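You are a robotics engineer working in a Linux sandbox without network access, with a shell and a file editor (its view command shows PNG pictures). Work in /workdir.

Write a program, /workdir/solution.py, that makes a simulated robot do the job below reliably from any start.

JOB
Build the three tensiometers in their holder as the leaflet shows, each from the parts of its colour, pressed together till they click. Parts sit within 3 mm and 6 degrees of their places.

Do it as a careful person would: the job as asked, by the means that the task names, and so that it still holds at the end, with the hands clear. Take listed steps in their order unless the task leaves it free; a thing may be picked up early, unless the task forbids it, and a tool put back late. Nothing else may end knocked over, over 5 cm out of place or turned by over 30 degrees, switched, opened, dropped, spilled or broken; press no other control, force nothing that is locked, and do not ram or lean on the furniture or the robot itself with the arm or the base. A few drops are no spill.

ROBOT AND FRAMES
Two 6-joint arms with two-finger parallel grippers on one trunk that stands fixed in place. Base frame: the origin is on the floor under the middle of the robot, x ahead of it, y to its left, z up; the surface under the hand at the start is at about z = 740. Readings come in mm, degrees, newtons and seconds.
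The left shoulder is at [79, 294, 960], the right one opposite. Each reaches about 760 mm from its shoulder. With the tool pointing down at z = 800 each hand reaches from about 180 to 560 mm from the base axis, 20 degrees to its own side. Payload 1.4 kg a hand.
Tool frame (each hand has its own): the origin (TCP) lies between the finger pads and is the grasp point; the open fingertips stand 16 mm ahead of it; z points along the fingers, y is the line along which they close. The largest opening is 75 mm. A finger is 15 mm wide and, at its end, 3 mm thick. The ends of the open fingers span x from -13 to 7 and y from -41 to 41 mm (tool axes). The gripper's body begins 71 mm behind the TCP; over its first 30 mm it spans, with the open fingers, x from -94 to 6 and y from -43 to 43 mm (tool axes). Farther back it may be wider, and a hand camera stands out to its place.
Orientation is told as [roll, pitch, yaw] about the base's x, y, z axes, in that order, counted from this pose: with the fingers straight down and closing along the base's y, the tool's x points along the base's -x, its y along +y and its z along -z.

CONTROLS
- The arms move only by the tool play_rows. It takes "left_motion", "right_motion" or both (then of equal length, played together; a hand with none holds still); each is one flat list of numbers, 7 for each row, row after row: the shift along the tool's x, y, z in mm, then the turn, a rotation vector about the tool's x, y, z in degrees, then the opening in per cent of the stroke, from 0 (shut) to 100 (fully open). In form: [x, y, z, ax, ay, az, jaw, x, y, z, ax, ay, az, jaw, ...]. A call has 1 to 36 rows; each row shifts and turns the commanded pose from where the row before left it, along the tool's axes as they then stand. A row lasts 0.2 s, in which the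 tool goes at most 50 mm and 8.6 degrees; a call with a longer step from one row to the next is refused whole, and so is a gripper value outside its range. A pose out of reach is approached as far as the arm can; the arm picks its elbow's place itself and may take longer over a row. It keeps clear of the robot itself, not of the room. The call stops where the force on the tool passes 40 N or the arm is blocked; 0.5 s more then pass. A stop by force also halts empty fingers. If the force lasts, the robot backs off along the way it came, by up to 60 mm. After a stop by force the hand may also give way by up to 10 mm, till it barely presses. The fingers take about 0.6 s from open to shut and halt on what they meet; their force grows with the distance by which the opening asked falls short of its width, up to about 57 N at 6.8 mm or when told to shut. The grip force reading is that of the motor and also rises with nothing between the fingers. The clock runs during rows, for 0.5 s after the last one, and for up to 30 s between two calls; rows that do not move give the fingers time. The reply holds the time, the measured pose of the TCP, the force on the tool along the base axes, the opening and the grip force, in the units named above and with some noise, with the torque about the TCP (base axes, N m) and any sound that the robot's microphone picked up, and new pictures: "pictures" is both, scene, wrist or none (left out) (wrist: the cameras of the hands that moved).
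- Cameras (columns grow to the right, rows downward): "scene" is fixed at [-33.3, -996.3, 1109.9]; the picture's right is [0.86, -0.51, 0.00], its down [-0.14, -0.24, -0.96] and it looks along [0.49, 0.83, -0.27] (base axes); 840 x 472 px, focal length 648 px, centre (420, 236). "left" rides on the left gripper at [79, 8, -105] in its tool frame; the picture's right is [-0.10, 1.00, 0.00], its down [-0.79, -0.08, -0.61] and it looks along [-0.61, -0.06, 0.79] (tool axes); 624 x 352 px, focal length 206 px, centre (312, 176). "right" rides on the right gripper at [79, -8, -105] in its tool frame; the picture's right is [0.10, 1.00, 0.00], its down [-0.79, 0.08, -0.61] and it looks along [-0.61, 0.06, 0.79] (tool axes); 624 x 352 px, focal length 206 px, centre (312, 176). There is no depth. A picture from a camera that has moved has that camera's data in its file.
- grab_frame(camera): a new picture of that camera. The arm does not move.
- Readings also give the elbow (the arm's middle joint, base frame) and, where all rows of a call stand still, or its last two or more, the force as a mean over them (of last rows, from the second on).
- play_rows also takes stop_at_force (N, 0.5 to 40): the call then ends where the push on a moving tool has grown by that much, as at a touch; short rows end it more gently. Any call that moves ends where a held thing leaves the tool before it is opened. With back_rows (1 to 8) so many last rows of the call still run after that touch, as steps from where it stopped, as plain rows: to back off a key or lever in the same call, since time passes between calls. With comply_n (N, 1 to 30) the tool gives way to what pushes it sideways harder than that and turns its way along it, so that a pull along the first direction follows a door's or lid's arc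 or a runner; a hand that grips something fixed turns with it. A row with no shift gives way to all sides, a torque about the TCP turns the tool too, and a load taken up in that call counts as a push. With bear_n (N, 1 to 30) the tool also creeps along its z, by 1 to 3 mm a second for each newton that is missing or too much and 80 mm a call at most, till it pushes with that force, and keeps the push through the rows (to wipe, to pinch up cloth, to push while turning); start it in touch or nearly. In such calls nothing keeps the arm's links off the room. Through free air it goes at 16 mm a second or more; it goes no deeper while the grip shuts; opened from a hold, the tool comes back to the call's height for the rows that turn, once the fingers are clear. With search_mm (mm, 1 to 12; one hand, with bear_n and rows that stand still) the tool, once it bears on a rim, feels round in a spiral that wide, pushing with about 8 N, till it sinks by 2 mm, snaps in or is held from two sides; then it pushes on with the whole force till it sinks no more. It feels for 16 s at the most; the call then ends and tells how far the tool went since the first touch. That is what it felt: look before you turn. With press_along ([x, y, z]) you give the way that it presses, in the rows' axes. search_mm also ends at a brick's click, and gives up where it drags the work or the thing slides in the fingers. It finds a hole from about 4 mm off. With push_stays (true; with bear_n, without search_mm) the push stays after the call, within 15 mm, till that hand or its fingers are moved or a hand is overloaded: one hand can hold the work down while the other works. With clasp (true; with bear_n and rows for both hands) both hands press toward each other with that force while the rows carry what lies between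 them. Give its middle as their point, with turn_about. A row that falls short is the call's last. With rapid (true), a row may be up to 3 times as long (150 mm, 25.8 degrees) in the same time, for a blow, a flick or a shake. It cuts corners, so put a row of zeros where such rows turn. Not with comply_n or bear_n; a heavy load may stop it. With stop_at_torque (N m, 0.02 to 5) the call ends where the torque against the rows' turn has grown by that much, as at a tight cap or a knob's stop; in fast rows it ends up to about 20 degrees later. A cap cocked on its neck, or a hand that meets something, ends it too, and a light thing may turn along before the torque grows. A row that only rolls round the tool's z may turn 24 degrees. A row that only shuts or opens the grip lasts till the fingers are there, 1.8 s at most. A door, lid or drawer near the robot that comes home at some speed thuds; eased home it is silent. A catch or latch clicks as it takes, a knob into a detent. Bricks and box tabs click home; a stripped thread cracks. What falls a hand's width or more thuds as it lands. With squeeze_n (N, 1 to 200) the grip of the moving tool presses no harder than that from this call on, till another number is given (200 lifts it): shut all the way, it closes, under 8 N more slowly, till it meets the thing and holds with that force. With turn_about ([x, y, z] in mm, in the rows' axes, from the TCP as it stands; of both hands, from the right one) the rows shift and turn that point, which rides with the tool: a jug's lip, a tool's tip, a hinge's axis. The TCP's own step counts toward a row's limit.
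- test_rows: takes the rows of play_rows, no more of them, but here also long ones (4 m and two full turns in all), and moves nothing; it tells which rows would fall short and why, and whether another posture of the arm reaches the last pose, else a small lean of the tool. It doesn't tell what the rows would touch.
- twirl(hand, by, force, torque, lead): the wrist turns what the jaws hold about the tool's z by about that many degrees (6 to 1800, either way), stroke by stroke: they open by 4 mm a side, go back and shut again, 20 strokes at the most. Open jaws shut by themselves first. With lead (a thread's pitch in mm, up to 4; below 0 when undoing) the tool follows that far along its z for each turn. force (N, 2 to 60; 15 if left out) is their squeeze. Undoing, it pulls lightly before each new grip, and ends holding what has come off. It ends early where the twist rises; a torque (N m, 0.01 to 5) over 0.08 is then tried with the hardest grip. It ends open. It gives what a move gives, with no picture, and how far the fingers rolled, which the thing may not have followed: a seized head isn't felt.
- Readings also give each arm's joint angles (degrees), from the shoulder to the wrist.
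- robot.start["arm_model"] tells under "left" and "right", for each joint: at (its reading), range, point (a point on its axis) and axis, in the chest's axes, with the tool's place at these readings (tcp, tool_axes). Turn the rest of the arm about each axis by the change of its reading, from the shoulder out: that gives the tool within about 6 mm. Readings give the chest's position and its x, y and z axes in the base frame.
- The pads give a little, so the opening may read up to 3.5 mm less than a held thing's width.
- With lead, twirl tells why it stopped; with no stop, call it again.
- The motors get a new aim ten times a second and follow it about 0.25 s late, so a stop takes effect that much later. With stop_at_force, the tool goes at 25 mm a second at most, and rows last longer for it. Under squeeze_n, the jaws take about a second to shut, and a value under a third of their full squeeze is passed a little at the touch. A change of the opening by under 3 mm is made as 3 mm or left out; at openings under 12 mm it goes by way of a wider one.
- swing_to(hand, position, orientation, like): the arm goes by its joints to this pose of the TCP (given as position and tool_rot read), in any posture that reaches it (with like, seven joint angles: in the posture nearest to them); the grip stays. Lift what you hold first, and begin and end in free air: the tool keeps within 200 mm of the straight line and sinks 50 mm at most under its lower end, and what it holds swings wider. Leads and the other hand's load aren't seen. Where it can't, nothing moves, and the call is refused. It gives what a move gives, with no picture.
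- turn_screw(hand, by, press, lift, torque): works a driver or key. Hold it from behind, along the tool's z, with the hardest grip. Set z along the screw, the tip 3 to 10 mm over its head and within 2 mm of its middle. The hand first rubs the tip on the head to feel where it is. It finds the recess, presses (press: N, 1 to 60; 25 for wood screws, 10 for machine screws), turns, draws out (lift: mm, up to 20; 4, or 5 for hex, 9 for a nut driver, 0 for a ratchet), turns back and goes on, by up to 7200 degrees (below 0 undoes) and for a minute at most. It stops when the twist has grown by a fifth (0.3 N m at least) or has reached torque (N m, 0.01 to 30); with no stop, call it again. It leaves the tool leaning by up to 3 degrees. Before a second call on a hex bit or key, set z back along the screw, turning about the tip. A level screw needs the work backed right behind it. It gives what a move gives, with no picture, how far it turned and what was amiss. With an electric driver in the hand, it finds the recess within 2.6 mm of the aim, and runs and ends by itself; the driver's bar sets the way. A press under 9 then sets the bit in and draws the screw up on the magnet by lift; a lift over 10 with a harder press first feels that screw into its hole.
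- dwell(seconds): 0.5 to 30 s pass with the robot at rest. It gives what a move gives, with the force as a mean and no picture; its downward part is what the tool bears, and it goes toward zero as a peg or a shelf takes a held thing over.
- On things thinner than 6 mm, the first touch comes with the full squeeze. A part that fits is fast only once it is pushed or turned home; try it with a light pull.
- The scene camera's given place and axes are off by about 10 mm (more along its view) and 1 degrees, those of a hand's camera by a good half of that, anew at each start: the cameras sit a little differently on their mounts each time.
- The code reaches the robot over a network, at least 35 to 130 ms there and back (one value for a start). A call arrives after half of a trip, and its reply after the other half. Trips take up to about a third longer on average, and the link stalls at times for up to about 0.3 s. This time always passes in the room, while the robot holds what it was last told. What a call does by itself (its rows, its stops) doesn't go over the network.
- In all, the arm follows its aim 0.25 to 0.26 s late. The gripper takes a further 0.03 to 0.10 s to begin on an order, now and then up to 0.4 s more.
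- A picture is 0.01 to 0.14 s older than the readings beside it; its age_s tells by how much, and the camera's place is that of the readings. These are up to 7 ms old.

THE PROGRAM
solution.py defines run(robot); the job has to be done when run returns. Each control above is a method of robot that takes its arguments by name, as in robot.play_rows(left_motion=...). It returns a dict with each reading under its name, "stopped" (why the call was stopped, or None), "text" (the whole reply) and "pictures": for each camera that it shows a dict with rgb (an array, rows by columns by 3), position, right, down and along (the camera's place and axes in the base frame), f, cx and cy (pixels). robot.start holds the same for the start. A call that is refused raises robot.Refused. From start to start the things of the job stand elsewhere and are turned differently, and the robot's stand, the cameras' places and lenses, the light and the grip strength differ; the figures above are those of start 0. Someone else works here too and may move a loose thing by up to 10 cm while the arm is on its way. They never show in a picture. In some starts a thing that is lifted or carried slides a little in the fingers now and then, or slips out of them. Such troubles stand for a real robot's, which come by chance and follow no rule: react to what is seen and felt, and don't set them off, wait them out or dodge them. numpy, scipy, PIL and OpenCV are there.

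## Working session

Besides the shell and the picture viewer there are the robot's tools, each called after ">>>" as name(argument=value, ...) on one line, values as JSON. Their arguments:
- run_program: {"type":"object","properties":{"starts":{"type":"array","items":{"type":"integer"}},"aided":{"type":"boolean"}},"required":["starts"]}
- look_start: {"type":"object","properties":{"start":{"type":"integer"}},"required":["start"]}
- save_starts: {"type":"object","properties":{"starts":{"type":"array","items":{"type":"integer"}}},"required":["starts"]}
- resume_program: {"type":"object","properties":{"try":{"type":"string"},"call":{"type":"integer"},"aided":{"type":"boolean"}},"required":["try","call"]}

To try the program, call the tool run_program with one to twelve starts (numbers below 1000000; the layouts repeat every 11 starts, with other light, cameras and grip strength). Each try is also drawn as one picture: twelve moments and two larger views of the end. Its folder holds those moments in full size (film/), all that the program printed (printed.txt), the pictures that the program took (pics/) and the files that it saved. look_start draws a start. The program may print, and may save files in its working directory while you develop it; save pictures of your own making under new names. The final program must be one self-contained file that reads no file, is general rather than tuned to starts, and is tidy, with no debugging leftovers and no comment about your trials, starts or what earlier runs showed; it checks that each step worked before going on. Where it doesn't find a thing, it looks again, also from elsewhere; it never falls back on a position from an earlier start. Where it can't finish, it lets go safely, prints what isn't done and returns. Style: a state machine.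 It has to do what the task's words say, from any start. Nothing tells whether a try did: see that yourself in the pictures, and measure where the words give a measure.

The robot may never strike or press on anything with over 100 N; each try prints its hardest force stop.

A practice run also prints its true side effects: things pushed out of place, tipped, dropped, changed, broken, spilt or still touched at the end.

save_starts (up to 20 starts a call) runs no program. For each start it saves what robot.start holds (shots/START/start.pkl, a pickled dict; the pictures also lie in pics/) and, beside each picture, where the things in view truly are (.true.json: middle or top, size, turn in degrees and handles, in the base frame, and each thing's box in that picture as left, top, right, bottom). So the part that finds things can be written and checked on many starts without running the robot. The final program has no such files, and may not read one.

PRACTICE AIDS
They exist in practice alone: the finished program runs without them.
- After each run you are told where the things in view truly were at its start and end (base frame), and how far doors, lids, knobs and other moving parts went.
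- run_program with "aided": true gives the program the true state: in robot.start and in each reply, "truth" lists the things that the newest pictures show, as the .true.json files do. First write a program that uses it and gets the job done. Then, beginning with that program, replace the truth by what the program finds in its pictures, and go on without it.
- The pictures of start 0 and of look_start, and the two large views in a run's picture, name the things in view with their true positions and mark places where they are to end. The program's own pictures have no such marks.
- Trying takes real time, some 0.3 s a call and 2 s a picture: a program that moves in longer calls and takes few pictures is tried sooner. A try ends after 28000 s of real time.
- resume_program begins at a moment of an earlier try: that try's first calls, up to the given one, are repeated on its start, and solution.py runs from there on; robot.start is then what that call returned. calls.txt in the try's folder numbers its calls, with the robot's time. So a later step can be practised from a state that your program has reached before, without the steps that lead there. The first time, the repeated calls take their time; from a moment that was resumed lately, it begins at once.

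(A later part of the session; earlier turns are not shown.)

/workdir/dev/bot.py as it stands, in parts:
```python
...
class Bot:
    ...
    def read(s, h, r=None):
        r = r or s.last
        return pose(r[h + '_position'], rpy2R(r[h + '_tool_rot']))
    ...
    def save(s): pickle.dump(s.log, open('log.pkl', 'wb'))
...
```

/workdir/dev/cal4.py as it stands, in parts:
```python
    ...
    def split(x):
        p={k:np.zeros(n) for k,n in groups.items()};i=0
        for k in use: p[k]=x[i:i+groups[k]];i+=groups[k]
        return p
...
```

```bash
cd /workdir; cat src/h_job.py
```

```text
from g_plan import *  #DEV


# ---------------------------------------------------------------- the job

SURVEY_INWARD = [(0, 9, 96, 75, 0, 0), (42, 4, 105, 71, 0, -21), (33, 3, 109, 69, 0, 96), (36, 27, 75, 66, -16, 6),
                 (36, 24, 87, 41, -3, -60), (21, 24, 87, 49, 16, 60), (8, 28, 78, 46, 0, 0)]
SURVEY_OUTWARD = {"left": [(5, 20, 86, 60, -10, 59), (9, 23, 84, 55, 10, -59)],
                  "right": [(-9, 20, 86, 60, -10, 59), (-7, 23, 84, 55, 10, -59), (-34, 22, 83, 63, 0, -9),
                            (-33, 3, 109, 69, 0, -96), (-21, 11, 96, 73, 0, 22)]}
BORE_EDGE, SWAY = 10.7, 1.6
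HOOK = [(0, 0, 2.5), (18, -2.2, 0.5), (18, -2.2, -5.2), (18, 3.2, -5.2), (9, 3.2, -5.2), (0, 3.2, -6.2), (0, 0, -10.5)]
SOFT_SQUEEZE, ENTRY_FORCE, UNKNOWN_HOLD = 5.0, 6.0, 0.3
AIM_OFFSETS, TRIM_GAIN = (0.0, 0.0, -2.7, 2.7, -5.4, 5.4), 0.6
MOST_PLANS, MOST_RESCUES, MOST_TRIMS, MOST_ENTRIES, MOST_PRESSES, MOST_SETBACKS = 10, 8, 6, len(AIM_OFFSETS), 3, 60


class Job:
    """The state machine. Each state is a method that does one step, checks it and gives the next state."""

    def __init__(self, robot):
        self.robot, self.drive = robot, Drive(robot)
        self.world = World(self.drive)
        self.planner = Planner(self.world)
        self.todo = list(itertools.product(STEPS, COLOURS))
        self.put_off, self.silent, self.views, self.doubted = [], [], [], []
        self.arm = self.move = self.hold = self.aim = self.pusher = self.placed = None
        self.to_stack = self.in_place = self.pressed = False
        self.tries, self.searches = Counter(), Counter()
        self.entries = self.rounds = self.setbacks = 0

    def run(self):
        state = self.survey
        while state:
            self.trace(state)  #DEV
            try:
                state = state()
            except Exception as trouble:
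                if isinstance(trouble, SystemError): raise  #DEV
                if not isinstance(trouble, Setback): __import__('traceback').print_exc(file=sys.stdout)  #DEV
                print("setback:", trouble)
                self.setbacks += 1
                state = self.recover if self.setbacks < MOST_SETBACKS + 15 else None
        for kind, colour in self.put_off + self.todo:
            print(f"not done: the {COLOURS[colour]} tensiometer's {kind}")
        for kind, colour in self.silent:
            print(f"pressed, but not heard to click: the {COLOURS[colour]} tensiometer's {kind}")

    # ------------------------------------------------------------ motions

    def checked(self, reply):
        if reply["stopped"]:
            raise Setback(reply["stopped"])

    def travel(self, goal):
        """Takes the working arm to some joint angles by a free path."""
        path = Space(self.world, self.arm, other_parked=False).route(goal)
        if path is None:
            raise Setback(f"no free path for the {self.arm.hand} arm")
        self.checked(self.drive.travel(self.arm, path))

    def use(self, arm):
        """Makes one arm the working one; the other goes out of the way."""
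        other = self.drive.other(arm)
        if np.abs(other.q - other.park).max() > 3:
            self.arm = other
            self.travel(other.park)
        self.arm = arm

    def close_in(self, goal, step, tolerance):
        """Takes the tool straight to a pose and trims what the soft joints leave over; gives what remains."""
        arm = self.arm
        self.checked(self.drive.slide(arm, goal, step))
        for trim in range(MOST_TRIMS):
            rest = difference(goal, arm.tool)
            if not tolerance + 0.2 * trim < norm(rest[:3]) < 8 or (arm.force[2] > 9 and rest[2] < 0):
                break
            self.checked(self.drive.slide(arm, nudged(arm.tool, TRIM_GAIN * rest, arm.tool[:3, 3]), step))
        return norm(goal[:3, 3] - arm.tool[:3, 3])

    def reach(self, goal, step=12.0, tolerance=1.0):
        short = self.close_in(goal, step, tolerance)
        if short > tolerance + 2.2:
            raise Setback(f"the {self.arm.hand} hand is held up {short:.0f} mm short")

    def shift(self, way, step=16.0):
        self.checked(self.drive.slide(self.arm, shifted(self.arm.tool, way), step))

    def bringing(self, T):
        """The tool's pose, nearest to its present one, that puts the held part's lower end and axis at T."""
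        held = self.arm.held()
        end = held.point(0)
        return nudged(self.arm.tool, np.r_[T[:3, 3] - end, turn_onto(held.axis, T[:3, 2])], end)

    def look(self, target=None, unsure=()):
        self.views = [self.world.look(self.arm, target, unsure)]

    def look_again(self, point, target=None, unsure=()):
        """Adds a picture of a point from a new direction, if there is a place to take it from."""
        arm, q = self.planner.vantage(point, [view.eye for view in self.views])
        if arm:
            self.use(arm)
            self.travel(q)
            self.views.append(self.world.look(arm, target, unsure))

    def tour(self, arm, offset=0.0):
        """Moves an arm through its overview poses; yields at each."""
        for q in SURVEY_INWARD + SURVEY_OUTWARD[arm.hand]:
            self.use(arm)
            q = (np.array(q) + offset * np.array([5, -5, -2, 2, 0, 12])) * [-arm.side, 1, 1, 1, -arm.side, -arm.side]
            path = Space(self.world, arm, other_parked=False).route(q)
            if path is not None and Space(self.world, arm).gaps(q, FULL_OPEN, None, 20).min() > 15:
                self.checked(self.drive.travel(arm, path))
                yield

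    # ------------------------------------------------------------ states: finding and choosing

    def survey(self):
        """Calibrates the arms and maps the bench."""
        views = []
        for offset in (0, 1):
            views += [self.world.snap(arm) for arm in self.drive.arms for _ in self.tour(arm, offset)]
            if self.world.calibrate(views):
                self.world.map(views)
                return self.choose
        print("the holder was not found")
        return self.finish

    def sought(self):
        """The missing parts that are worth another search; the one whose turn it is gets the most."""
        kind, colour = self.todo[0]
        return [part for part in self.world.missing
                if self.searches[part] < (4 if not self.candidates() and part.serves(kind, colour) else 1)]

    def candidates(self):
        """The loose parts that will do for the present step; one that is on the stack already rules out the others."""
        kind, colour = self.todo[0]
        parts = [part for part in self.world.parts if part.serves(kind, colour)]
        return [part for part in parts if self.world.perch(part, colour) is not None] or parts

    def lookouts(self, parts):
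        """Adds picture after picture: of where some parts were last, then of the whole bench; yields at each."""
        yield
        for part in [part for part in parts if part.T[2, 3] > TABLE - 50]:
            for _ in range(3):
                if part in self.world.missing:
                    self.look_again(np.r_[part.centre[:2], TABLE + 15])
                    yield
        for arm in sorted(self.drive.arms, key=lambda arm: arm is not self.arm):
            for _ in self.tour(arm, (1, -1, 0, 2)[max(self.searches[part] for part in parts) % 4]):
                self.views.append(self.world.look(arm))
                yield

    def search(self):
        """Looks for missing parts, in the end also for faint ones; each find is confirmed from a second direction."""
        parts = self.sought()
        self.searches.update(parts)
        least = FAINT_MATCH if max(self.searches[part] for part in parts) > 2 else CLEAR_MATCH
        for _ in self.lookouts(parts):
            finds = self.world.spot(self.views, least)
            for find in finds:
                self.look_again(find.centre)
            if finds:
                self.world.discover(self.views, least)
            if not any(part in self.world.missing for part in parts):
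                break
        return self.search_stack

    def search_stack(self):
        """A part that was lost and is not on the bench may have got caught on its stack."""
        (kind, colour), world, views = self.todo[0], self.world, self.views
        lost = [part for part in world.given_up if part in world.missing and part.serves(kind, colour)]
        seen = lost and world.find_on_stack(lost[0], colour, views)
        self.views = []
        return self.judge(lost[0], seen) if seen else self.choose

    def choose(self):
        """Plans the next transfer: of the part whose turn it is, or of one that has to make way or come forward."""
        if self.setbacks > MOST_SETBACKS:
            return self.finish
        if not self.todo:
            return self.take_up_again if self.put_off and self.rounds < 2 else self.finish
        self.entries, self.to_stack, self.pressed, self.drive.clicked = 0, False, False, False
        if self.sought():
            return self.search
        (kind, colour), parts = self.todo[0], self.candidates()
        height = self.world.perch(parts[0], colour) if parts else None
        self.in_place = kind in PUSH_FITS and height is not None and height < 6 and self.tries["press"] % MOST_PRESSES > 0
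        self.move = self.tries["rescue"] < MOST_RESCUES and self.planner.rescue(self.todo)
        if self.move:
            self.tries["rescue"], self.in_place = self.tries["rescue"] + 1, False
        elif parts and self.tries["plan"] < MOST_PLANS:
            self.tries["plan"] += 1
            self.move, self.to_stack = (self.planner.take_hold(parts[0]), True) if self.in_place \
                else self.planner.fetch(parts, colour)
        return self.approach if self.move else self.abandon

    def next_step(self, todo):
        self.todo, self.doubted, self.world.tried = todo, [], []
        self.tries.clear()
        return self.choose

    def abandon(self):
        """Puts one tensiometer off and goes on with the others."""
        colour = self.todo[0][1]
        self.put_off += [step for step in self.todo if step[1] == colour]
        return self.next_step([step for step in self.todo if step[1] != colour])

    def take_up_again(self):
        """Gives what was put off another round."""
        todo, self.put_off = sorted(self.put_off, key=lambda step: STEPS.index(step[0])), []
        self.rounds += 1
        self.searches.clear()
        return self.next_step(todo)

    # ------------------------------------------------------------ states: picking up

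    def sight(self, part):
        """Looks at a part; it is given up if it shows badly, unless a search has confirmed it at that place."""
        self.look(part)
        if part in self.world.parts and self.world.agreement(part) < 0.28 and not self.in_place \
                and not any(norm(part.centre - place) < 4 for place in self.doubted):
            self.doubted.append(part.centre)
            self.world.lose(part)
        return part in self.world.parts

    def approach(self):
        """Brings the open fingers round the part, by eye."""
        part, arm, self.hold = self.move.part, self.move.grip.arm, self.move.pick
        on_part = inverse(part.T) @ self.hold.tool
        self.world.tried.append((arm, self.hold.tool))
        self.use(arm)
        arm.jaw = self.hold.opening
        self.travel(arm.solve(shifted(self.hold.tool, self.hold.way_out)))
        if not self.sight(part):
            return self.choose
        way_in = shifted(part.T @ on_part, np.linspace(1, 0, 7)[:, None] * self.hold.way_out)
        if np.isinf(Space(self.world, arm).toll(way_in[None], self.hold.opening, slack=0.6)[0]):
            return self.choose
        self.reach(way_in[4], 20.0, 1.6)
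        if not self.sight(part):
            self.shift(0.7 * self.hold.way_out)
            return self.choose
        self.reach(part.T @ on_part, 7.0)
        return self.grasp

    def grasp(self):
        """Shuts the fingers clear of the bench, checks the width, lifts the part and measures how it sits."""
        arm, part, grip = self.arm, self.move.part, self.move.grip
        for _ in range(5):
            if arm.force[2] > 6:
                self.shift(UP)
        planned, actual = part.at(grip.T), part.at(inverse(arm.tool) @ part.T)
        off = np.r_[actual.centre - planned.centre, turn_onto(planned.axis, actual.axis)]
        self.world.remove(part)
        arm.taken = nudged(grip.T, off * [1, 0, 1, 0, 1, 0], planned.centre)
        arm.load = part.at(arm.taken)
        self.drive.grip(arm, 0, SOFT_SQUEEZE if part.kind == "collar" else 200.0)
        if not grip.width - 5.5 < arm.opening < max(grip.width, 2 * part.radius) + 3:
            self.world.lose(self.let_go())
            raise Setback(f"the fingers did not meet the {part} as expected")
        if self.in_place:
            self.pusher = Pusher(self.drive, arm, self.bringing(self.world.place_of(*self.todo[0])))
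            return self.press
        tops = [s.point(s.length)[2] for s in self.world.stacks.values() if norm((s.centre - part.centre)[:2]) < 15]
        self.shift(max([LIFT] + [top - part.lowest() + 15 for top in tops]) * UP, 9.0)
        self.look()
        return self.carry

    def let_go(self):
        """Opens the fingers; gives the part as it was held."""
        part, self.arm.load, self.views = self.arm.load.at(self.arm.held().T), None, []
        self.drive.grip(self.arm, max(self.hold.opening, self.arm.opening + 6))
        return part

    # ------------------------------------------------------------ states: putting down

    def carry(self):
        """Takes the held part over its goal, by a hold that suits the way it sits in the fingers."""
        arm = self.arm
        grips = [Grip(arm, arm.load.T, arm.opening + 1.5, 0.0)]
        goal = self.move.goal.with_grips(grips)
        if not goal.hold(0):
            self.to_stack = False
            goal = self.planner.nearest_rest(arm.held(), grips)
        if not goal:
            return self.drop
        self.move, self.hold = self.move._replace(goal=goal), goal.hold(0)
        self.world.tried.append((arm, self.hold.tool))
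        self.travel(arm.solve(shifted(self.hold.tool, goal.rise * UP)))
        return self.line_up if self.to_stack else self.set_down

    def set_down(self):
        """Puts the held part on the bench and looks where it has come to rest."""
        rest = self.move.goal.part
        self.look()
        self.reach(self.bringing(shifted(rest.T, 8 * UP)), 14.0, 2.0)
        self.checked(self.drive.slide(self.arm, self.bringing(rest.T), 3.0))
        part = self.release()
        self.world.add(part, settle(part, self.world.things))
        self.sight(part)
        return self.choose

    def release(self):
        """Opens the fingers and backs off; gives the part as it was left."""
        part = self.let_go()
        self.drive.slide(self.arm, shifted(self.arm.tool, self.hold.way_out), 11.0)
        return part

    def drop(self):
        """Takes a part that fits no planned place over the bare bench, lowers it as far as there is room and lets go."""
        arm = self.arm
        path = self.planner.way_to_bare_bench(arm)
        if path is not None:
            self.checked(self.drive.travel(arm, path))
        depths = np.arange(0.0, arm.held().lowest() - TABLE, 2.0)
        q = arm.solve(shifted(arm.tool, -depths[:, None] * UP))
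        gaps = Space(self.world, arm).gaps(np.nan_to_num(q), arm.opening, arm.load, 2).min(1)
        self.drive.play(arm, q[:np.cumprod((joint_room(q) > 0) & (gaps > 0)).sum():3], still=1)
        self.world.lose(self.let_go())
        self.shift(STAND_OFF * UP)
        return self.choose

    # ------------------------------------------------------------ states: assembling

    def line_up(self):
        """Centres the held part just over its seat, by eye; later attempts aim off along the line of sight."""
        arm, (kind, colour) = self.arm, self.todo[0]
        for _ in range(2):
            self.look(self.world.stacks.get(colour))
            seat = self.world.place_of(kind, colour)
            if self.entries and arm.load_agreement < UNKNOWN_HOLD:
                return self.put_back
            if angle(arm.held().axis, seat[:3, 2]) > 8:
                return self.try_again
            sight_line = heading(bearing(arm.held().point(0) - self.views[0].eye))
            self.aim = shifted(seat, AIM_OFFSETS[self.entries % MOST_ENTRIES] * sight_line)
            aim = self.aim @ pose((self.world.entry(kind, colour) + 5) * UP)
            for trim in range(MOST_TRIMS):
                rest = difference(self.bringing(aim), arm.tool)
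                off = aim[:3, 3] - arm.held().point(0)
                if norm(off[:2]) < 0.6 + 0.1 * trim and abs(off[2]) < 2 + 0.3 * trim:
                    break
                gain = TRIM_GAIN if trim and norm(off) < 8 else 1.0
                self.checked(self.drive.slide(arm, nudged(arm.tool, gain * rest, arm.tool[:3, 3]), 8.0))
        self.drive.clicked = False
        return self.thread if kind == "collar" else self.enter

    def try_again(self):
        """Lifts a part clear of its seat, to bring it up afresh."""
        self.entries += 1
        self.shift(HOVER * UP)
        return self.carry if self.entries < MOST_ENTRIES else self.put_back

    def hook(self, shoulder, way):
        """The tool's path that tilts the held collar, hooks one edge of its bore over the shoulder and levels it."""
        axis, level = shoulder[:3, 2], self.bringing(shoulder)
        ahead = way * unit(np.cross(self.arm.tool[:3, 1], axis))
        edge = pose(shoulder[:3, 3] - BORE_EDGE * ahead, np.c_[ahead, np.cross(axis, ahead), axis])
        keys = [edge @ pose([x, 0, z], about(1, -tilt)) @ inverse(edge) @ level for tilt, x, z in HOOK]
        return np.vstack([between(a, b, 2.5, 3.0) for a, b in zip([self.arm.tool] + keys, keys)])

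    def thread(self):
        """Hooks a collar over the shaft's shoulder and checks that it then slides down freely."""
        arm, world, (kind, colour) = self.arm, self.world, self.todo[0]
        seat, entry = self.aim, world.entry(kind, colour)
        shoulder, lowest = entry - SPIGOT, self.planner.short_of_seat(kind, colour)
        space = Space(world, arm, [world.stacks[colour]])
        hooks = [self.hook(seat @ pose(shoulder * UP), way) for way in ((1, -1), (-1, 1))[self.entries % 2]]
        path = next((tools for tools in hooks if np.isfinite(space.toll(tools[None], arm.opening)[0])), None)
        if path is not None:
            self.checked(self.drive.play(arm, arm.solve(path), still=1))
        pusher = Pusher(self.drive, arm, self.bringing(seat))
        for step in (8, 10, 25, 25):
            self.checked(pusher.go(max(pusher.level - step, lowest)))
            if pusher.height > pusher.level + 5 or pusher.level == lowest:
                break
        if pusher.height < shoulder - 22:
            return self.leave
        self.checked(pusher.go(entry + 6))
        return self.try_again

    def enter(self):
        """Feels the part down into its seat, with no more force than that takes."""
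        kind, colour = self.todo[0]
        entry, force = self.world.entry(kind, colour), 0.0
        pusher = self.pusher = Pusher(self.drive, self.arm, self.bringing(self.aim))
        self.checked(pusher.go(entry - 4))
        while pusher.height > 2.5 and force <= ENTRY_FORCE:
            before = pusher.height
            self.checked(pusher.go(max(0.0, before - (5 if before > entry - 6 else 9)), force))
            if pusher.height > before - 1.5:
                force += 2.0
        if kind in PUSH_FITS and pusher.height < entry - 6.5:
            return self.press
        pusher.go(pusher.height)
        if kind not in PUSH_FITS and pusher.height < entry - 8:
            return self.leave
        pusher.go(entry + 6)
        self.entries += 1
        return self.line_up if self.entries < MOST_ENTRIES else self.put_back

    def press(self):
        """Presses the part straight down, harder step by step, till it clicks."""
        pusher = self.pusher
        pusher.seated = self.bringing(self.world.place_of(*self.todo[0], upright=True))
        self.tries["press"], self.pressed = self.tries["press"] + 1, True
        owing = any(step[1] == self.todo[0][1] for step in self.silent)
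        while (owing or not self.drive.clicked) and pusher.harder():
            pass
        pusher.go(0.0)
        return self.plumb

    def plumb(self):
        """Sways the stack round, less and less, in a light grip, which frees its foot from the hole's wall."""
        arm, upright, foot = self.arm, self.pusher.seated, self.world.holder.seat(self.todo[0][1])[:3, 3]
        self.drive.grip(arm, 0, SOFT_SQUEEZE)
        leans = np.r_[SWAY / 2, np.linspace(SWAY, 0.4, 24)]
        sway = [nudged(upright, np.r_[0, 0, 0, lean * heading(36 * k)], foot) for k, lean in enumerate(leans)]
        self.checked(self.drive.play(arm, arm.solve(np.array([*sway, upright])), still=1, start=self.pusher.commanded))
        self.close_in(upright, 3.0, 1.2)
        return self.leave

    def put_back(self):
        """Sets a part that won't go in down on the bench, to be taken afresh."""
        self.to_stack = False
        self.shift(HOVER * UP)
        rest = self.planner.nearest_rest(self.arm.held(), self.move.goal.grips)
        self.move = self.move._replace(goal=rest or self.move.goal)
        return self.carry if rest else self.drop

    def leave(self):
        """Lets go of the seated part."""
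        self.expect_home(self.release())
        return self.verify

    def expect_home(self, part):
        self.placed = part.at(self.world.place_of(*self.todo[0]))
        self.world.lose(self.placed)

    def verify(self):
        """Checks by eye, if need be from further sides, that the part is home."""
        colour, world, part = self.todo[0][1], self.world, self.placed
        self.look(world.stacks.get(colour), [part])
        for again in (True, True, False):
            seen = world.find_on_stack(part, colour, self.views)
            if not again or (seen and world.perch(seen, colour) < 3):
                break
            self.look_again(part.centre, world.stacks.get(colour), [part])
        return self.judge(part, seen)

    def judge(self, part, seen):
        """Goes on to the next step if sight and sound say that the part is home; else notes where it was seen."""
        (kind, colour), world = self.todo[0], self.world
        home = seen and world.perch(seen, colour) < (6 if self.drive.clicked else 3)
        if kind in PUSH_FITS:
            home = (home or not seen) if self.drive.clicked else home and self.tries["press"] >= 2 * MOST_PRESSES
        self.placed = None
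        if home or seen:
            world.missing.remove(part)
        if home:
            self.silent += [(kind, colour)] * (kind in PUSH_FITS and not self.drive.clicked)
            world.build(kind, colour)
            return self.next_step(self.todo[1:])
        if seen:
            world.add(seen, spread(1.0, 1.0))
        return self.choose

    # ------------------------------------------------------------ states: trouble and the end

    def recover(self):
        """After a setback: goes on with a part that is still held, else clears the hand and plans afresh."""
        arm = self.arm
        self.drive.play(arm, still=4)
        if arm.load and arm.opening < self.move.grip.width - 6:
            part = self.let_go()
            if self.to_stack and norm((part.centre - self.move.goal.part.centre)[:2]) < 50:
                self.expect_home(part)
            else:
                self.world.lose(part)
        if arm.load and self.pressed:
            return self.leave
        space = Space(self.world, arm, other_parked=False)
        back = -arm.tool[:3, 2]
        ways = 50 * unit([UP, UP + back, back, self.hold.way_out if self.hold else UP])
        q = arm.solve(shifted(arm.tool, ways[:, None] * np.linspace(0.2, 1, 5)[:, None]))
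        room = [space.gaps(path, arm.opening, arm.load, 15).min(1).sum() if joint_room(path).min() > 0 else -np.inf for path in q]
        if np.isfinite(max(room)):
            self.drive.play(arm, q[np.argmax(room)], still=1)
        if self.world.holder is None:
            return self.survey
        if self.placed and self.setbacks <= MOST_SETBACKS:
            return self.verify
        self.look()
        if not arm.load:
            return self.choose
        self.entries += 1
        return self.carry if self.entries < MOST_ENTRIES else self.put_back if self.entries < 2 * MOST_ENTRIES else self.drop

    def finish(self):
        """Takes both hands clear."""
        for arm in self.drive.arms:
            self.use(arm)


def run(robot):
    Job(robot).run()
```

```bash
cd /workdir; python - <<'E'
from PIL import Image, ImageDraw
import glob
names=['436_right','441_right','444_right','448_right','465_right','468_left','470_left','477_left','480_left']
W,H=624,352
im=Image.new('RGB',(W*3,H*3))
for i,n in enumerate(names):
    p=Image.open(f'runs/055_start117/pics/{n}.png').convert('RGB')
    ImageDraw.Draw(p).text((5,5),n,fill=(255,0,0))
    im.paste(p,((i%3)*W,(i//3)*H))
im.save('/tmp/m117.png')
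E
ls runs/055_start117/pics | grep -E "^4[4-7]" | tr '\n' ' '; cat runs/055_start117/pics/465_right.json
```

```text
441_right.json 441_right.png 444_right.json 444_right.png 448_right.json 448_right.png 465_right.json 465_right.png 468_left.json 468_left.png 470_left.json 470_left.png 477_left.json 477_left.png {"position": [380.8, -85.1, 828.0], "right": [-0.6427, 0.7621, -0.0785], "down": [-0.4489, -0.2916, 0.8447], "along": [0.6208, 0.5781, 0.5294], "f": 205.6, "cx": 312.0, "cy": 176.0, "age_s": 0.111}
```

View /tmp/m117.png

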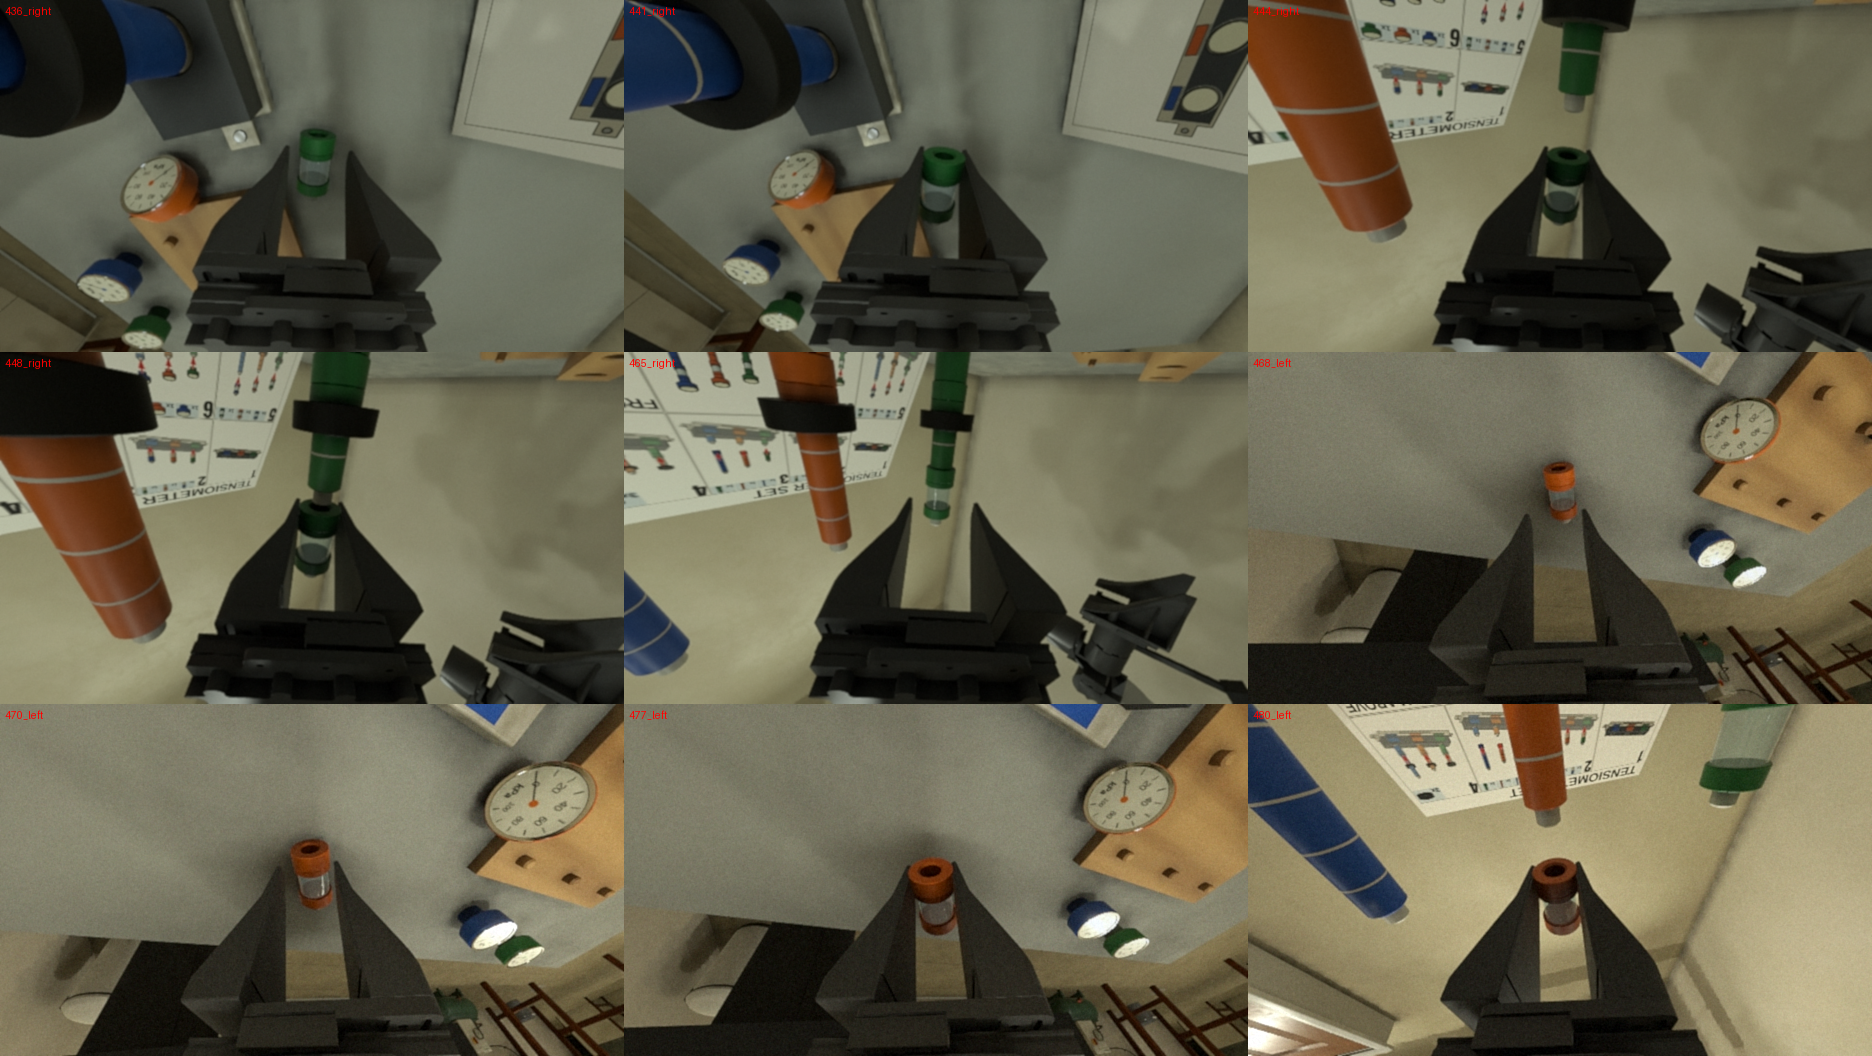

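```bash
cd /workdir; python - <<'E'
from PIL import Image, ImageDraw
import glob
names=['376_right','378_right','380_right','383_right','391_right','393_right','397_right','405_right','408_right','410_right','415_right','417_right']
W,H=624,352
im=Image.new('RGB',(W*3,H*4))
for i,n in enumerate(names):
    p=Image.open(f'runs/055_start117/pics/{n}.png').convert('RGB')
    ImageDraw.Draw(p).text((5,5),n,fill=(255,0,0))
    im.paste(p,((i%3)*W,(i//3)*H))
im.save('/tmp/m117.png')
E
```

```text
(no output)
```

View /tmp/m117.png

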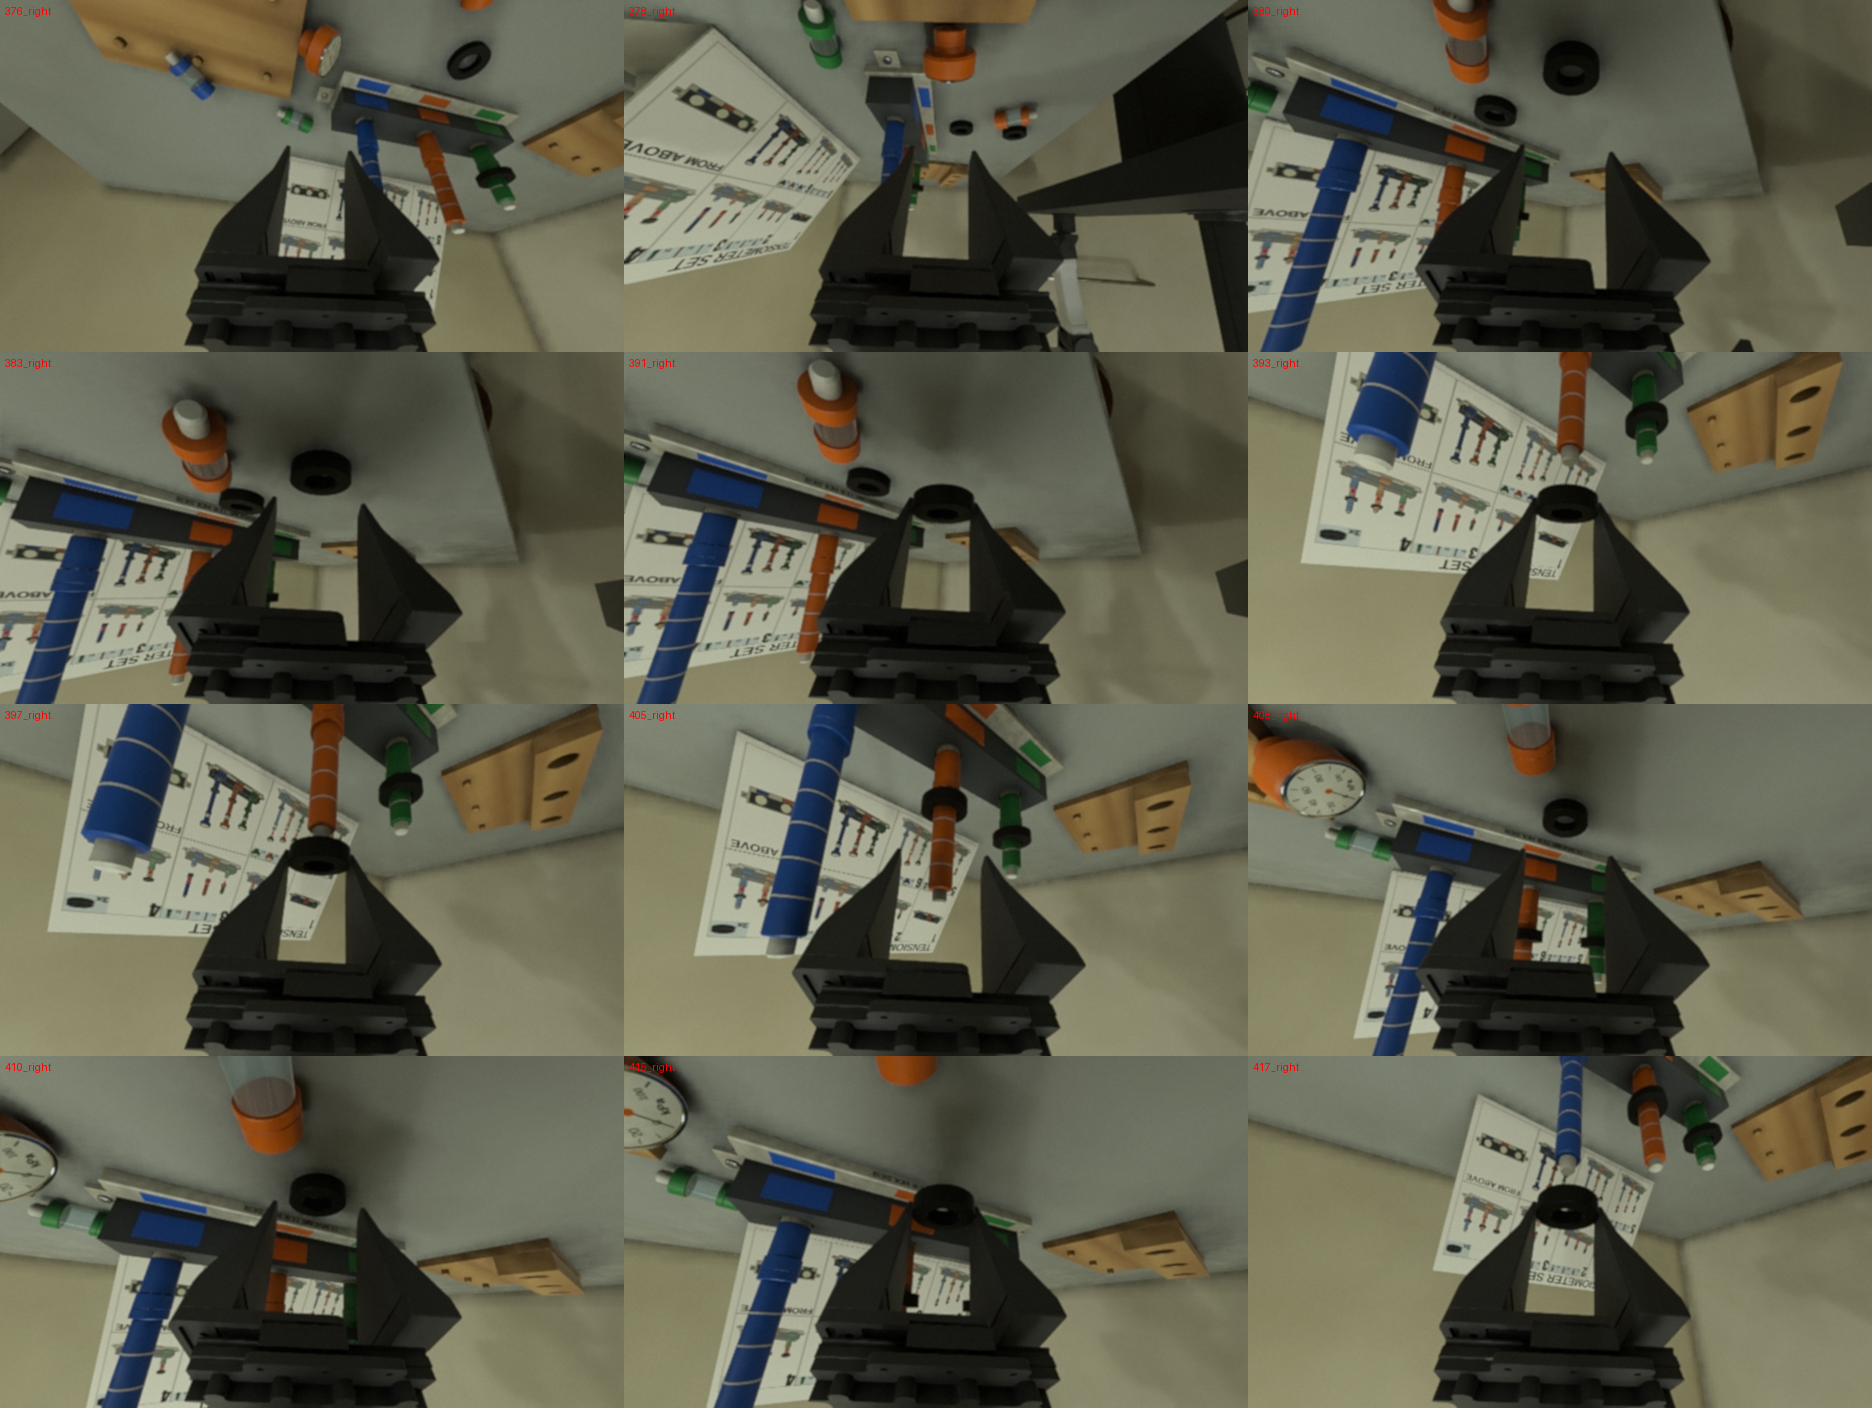

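```bash
cd /workdir; python - <<'E'
from PIL import Image, ImageDraw
import glob,os
fs=sorted(glob.glob('runs/055_start117/pics/*.png'),key=lambda f:int(os.path.basename(f).split('_')[0]))
fs=[f for f in fs if int(os.path.basename(f).split('_')[0])>=483][:12]
W,H=624,352
im=Image.new('RGB',(W*3,H*4))
for i,f in enumerate(fs):
    p=Image.open(f).convert('RGB')
    ImageDraw.Draw(p).text((5,5),os.path.basename(f),fill=(255,0,0))
    im.paste(p,((i%3)*W,(i//3)*H))
im.save('/tmp/m117.png')
E
```

```text
(no output)
```

View /tmp/m117.png

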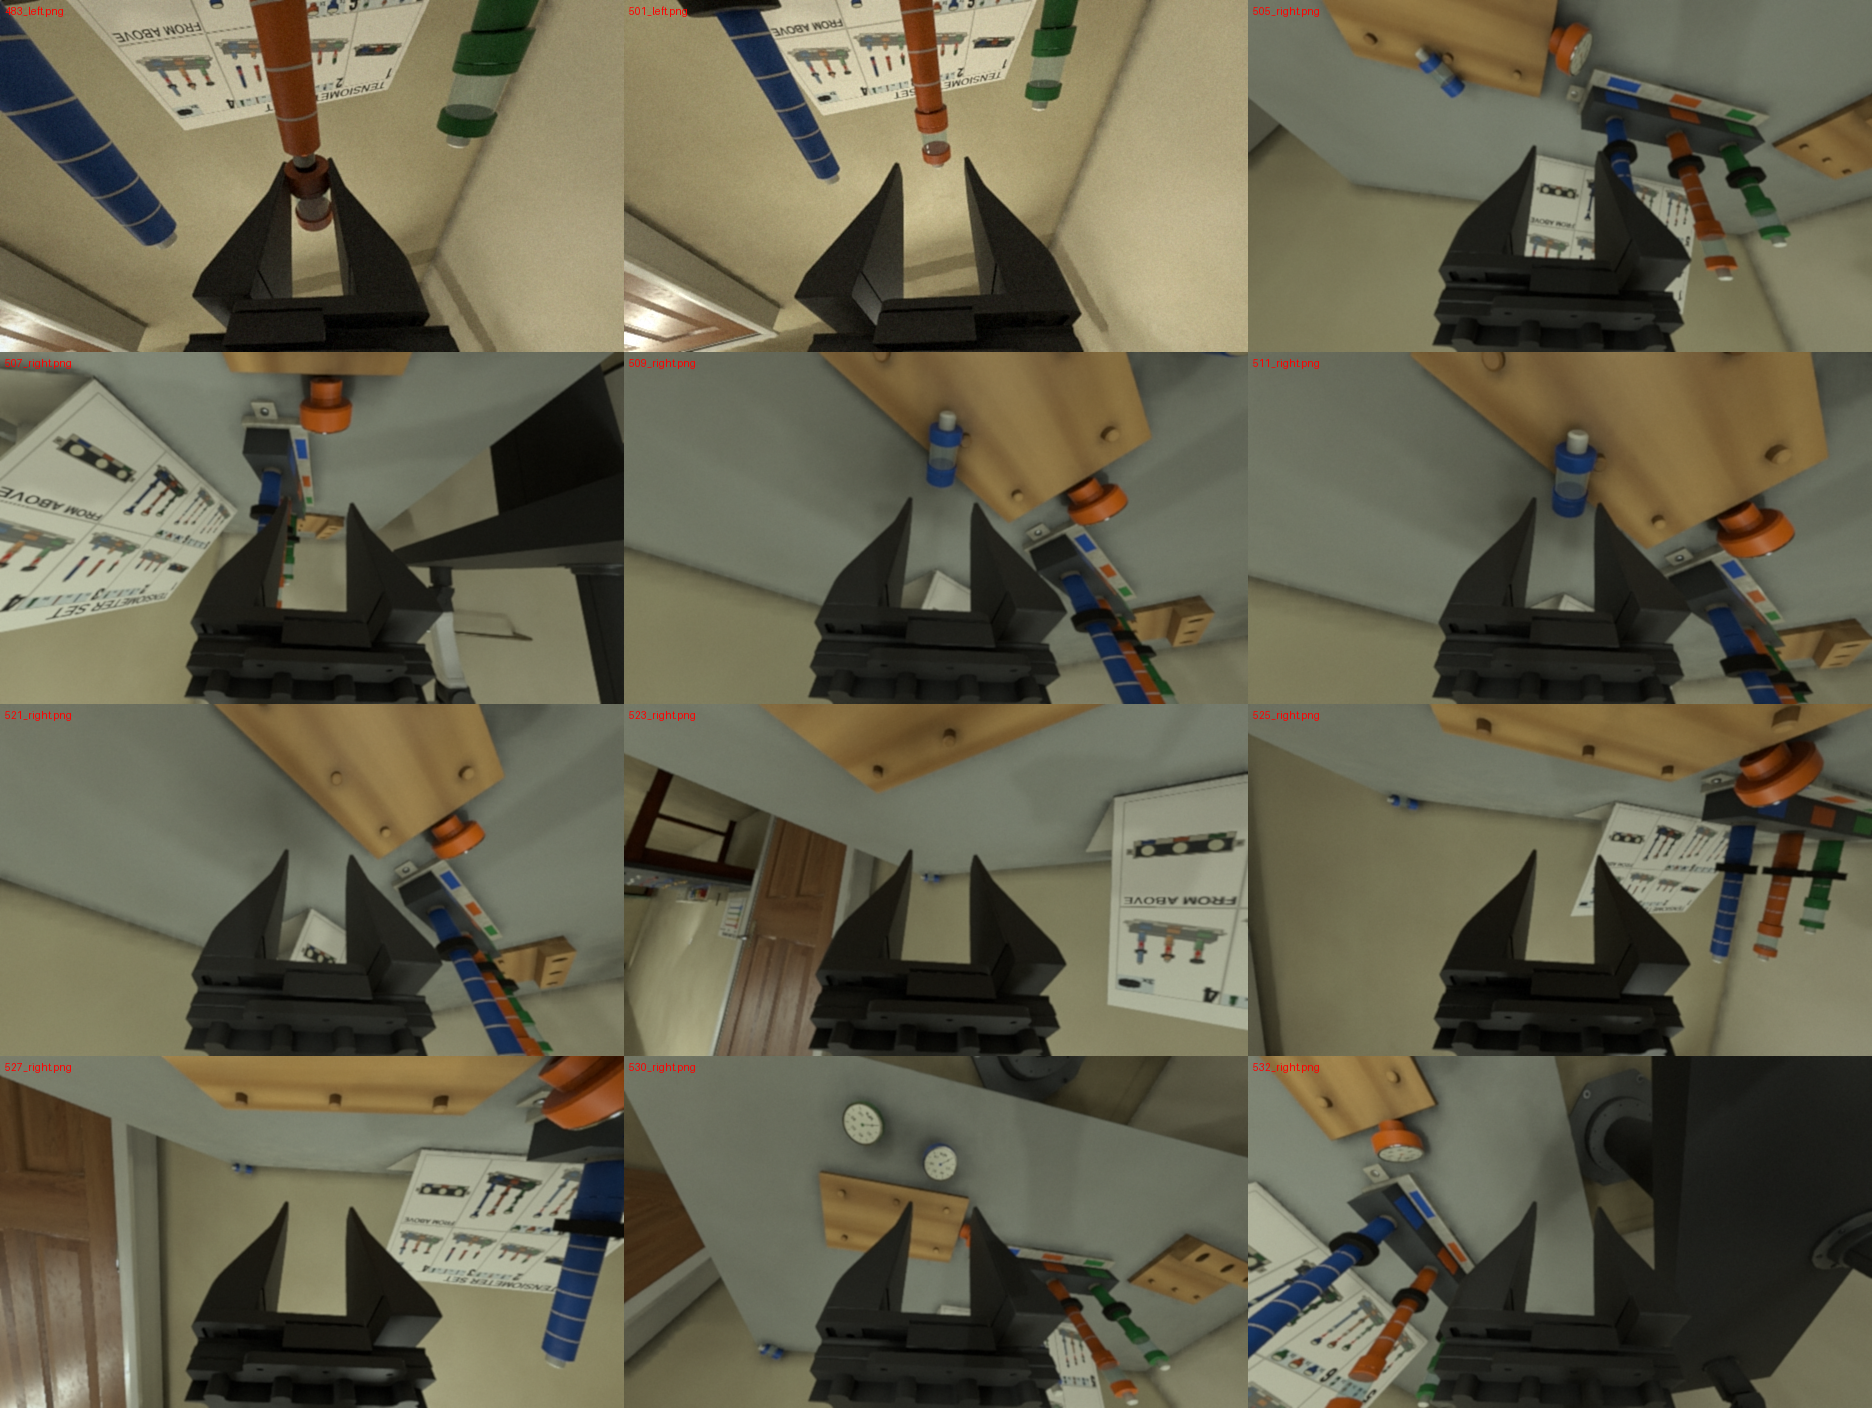

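```bash
cd /workdir; for d in runs/055_start1*; do echo "== $d $(cmp -s $d/solution.py solution.py && echo same-file) $(tail -1 $d/calls.txt)"; cut -c1-170 $d/printed.txt; done; grep -nE "open\(|truth|#DEV|pickle|np\.load|imwrite|\.save\(|/tmp|/workdir" solution.py; python -c "import ast;ast.parse(open('solution.py').read());print('parses')"; grep -nE "^(import|from) " solution.py
```

```text
== runs/055_start116 same-file 715 1334.0 s play_rows
setback: stopped in row 6 (right hand): the held thing left the tool; the commanded pose is now the measured one
== runs/055_start117 same-file 1182 3112.3 s play_rows
setback: stopped in row 6 (right hand): the held thing left the tool; the commanded pose is now the measured one
not done: the blue tensiometer's tube
not done: the blue tensiometer's gauge
== runs/055_start118 same-file 591 1100.8 s play_rows
setback: stopped in row 6 (right hand): the held thing left the tool; the commanded pose is now the measured one
== runs/055_start119 same-file 551 1017.3 s play_rows
== runs/055_start120 same-file 703 1295.5 s play_rows
== runs/055_start121 same-file 551 1056.2 s play_rows
== runs/055_start122 same-file 561 1050.8 s play_rows
== runs/055_start123 same-file 645 1198.8 s play_rows
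setback: stopped in row 6 (right hand): the held thing left the tool; the commanded pose is now the measured one
== runs/055_start124 same-file 575 1040.6 s play_rows
setback: stopped in row 5 (left hand): the held thing left the tool; the commanded pose is now the measured one
== runs/055_start125 same-file 616 1142.8 s play_rows
== runs/055_start126 same-file 506 980.3 s play_rows
parses
7:import itertools
8:from collections import Counter, namedtuple
10:import cv2
11:import numpy as np
12:from scipy.ndimage import minimum_filter1d
13:from scipy.sparse.csgraph import dijkstra
14:from scipy.spatial.transform import Rotation
```

View /workdir/runs/055_start124/film.png

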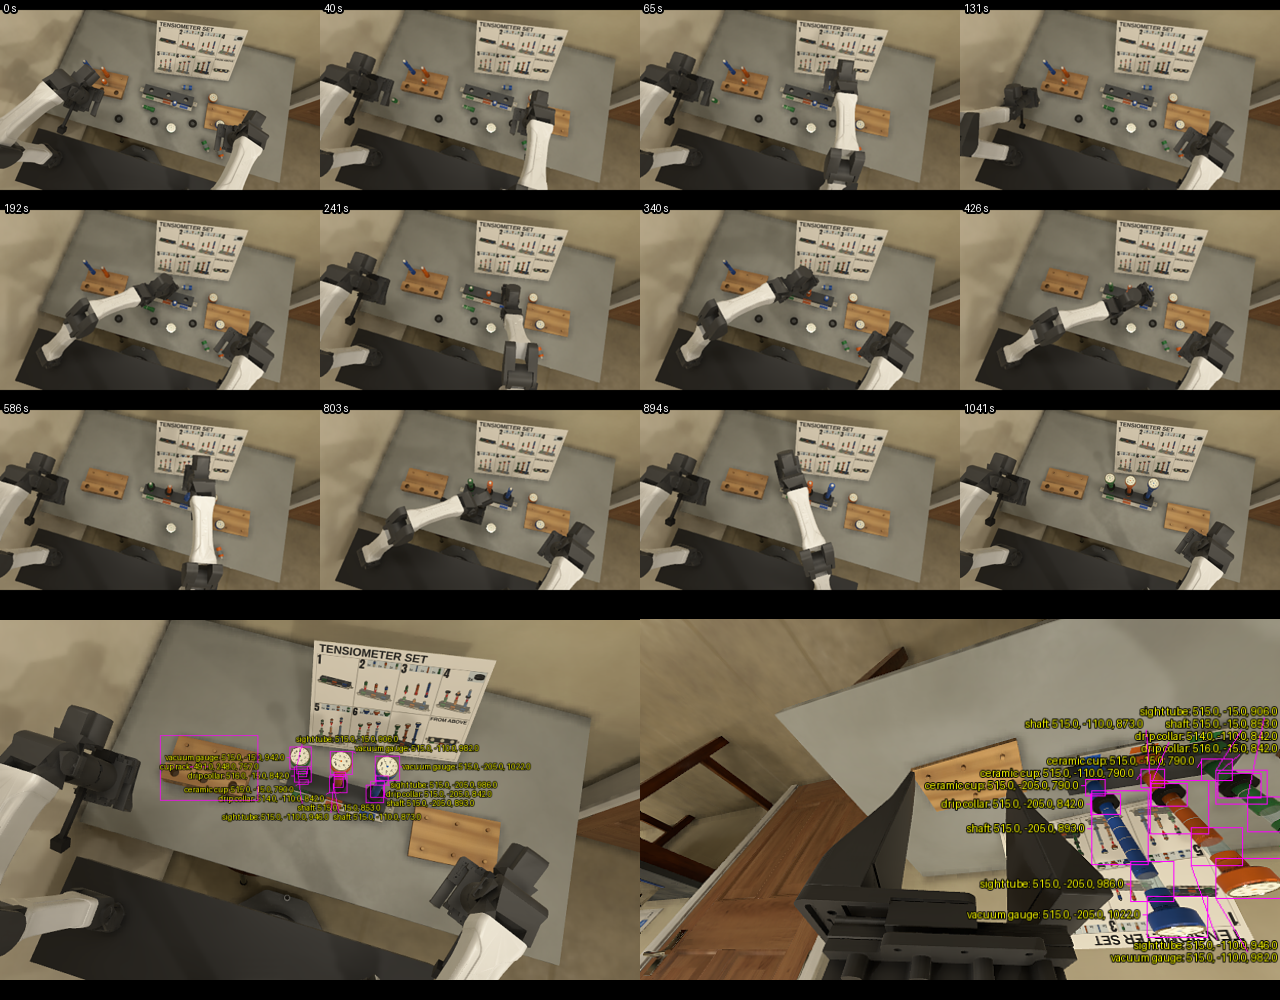

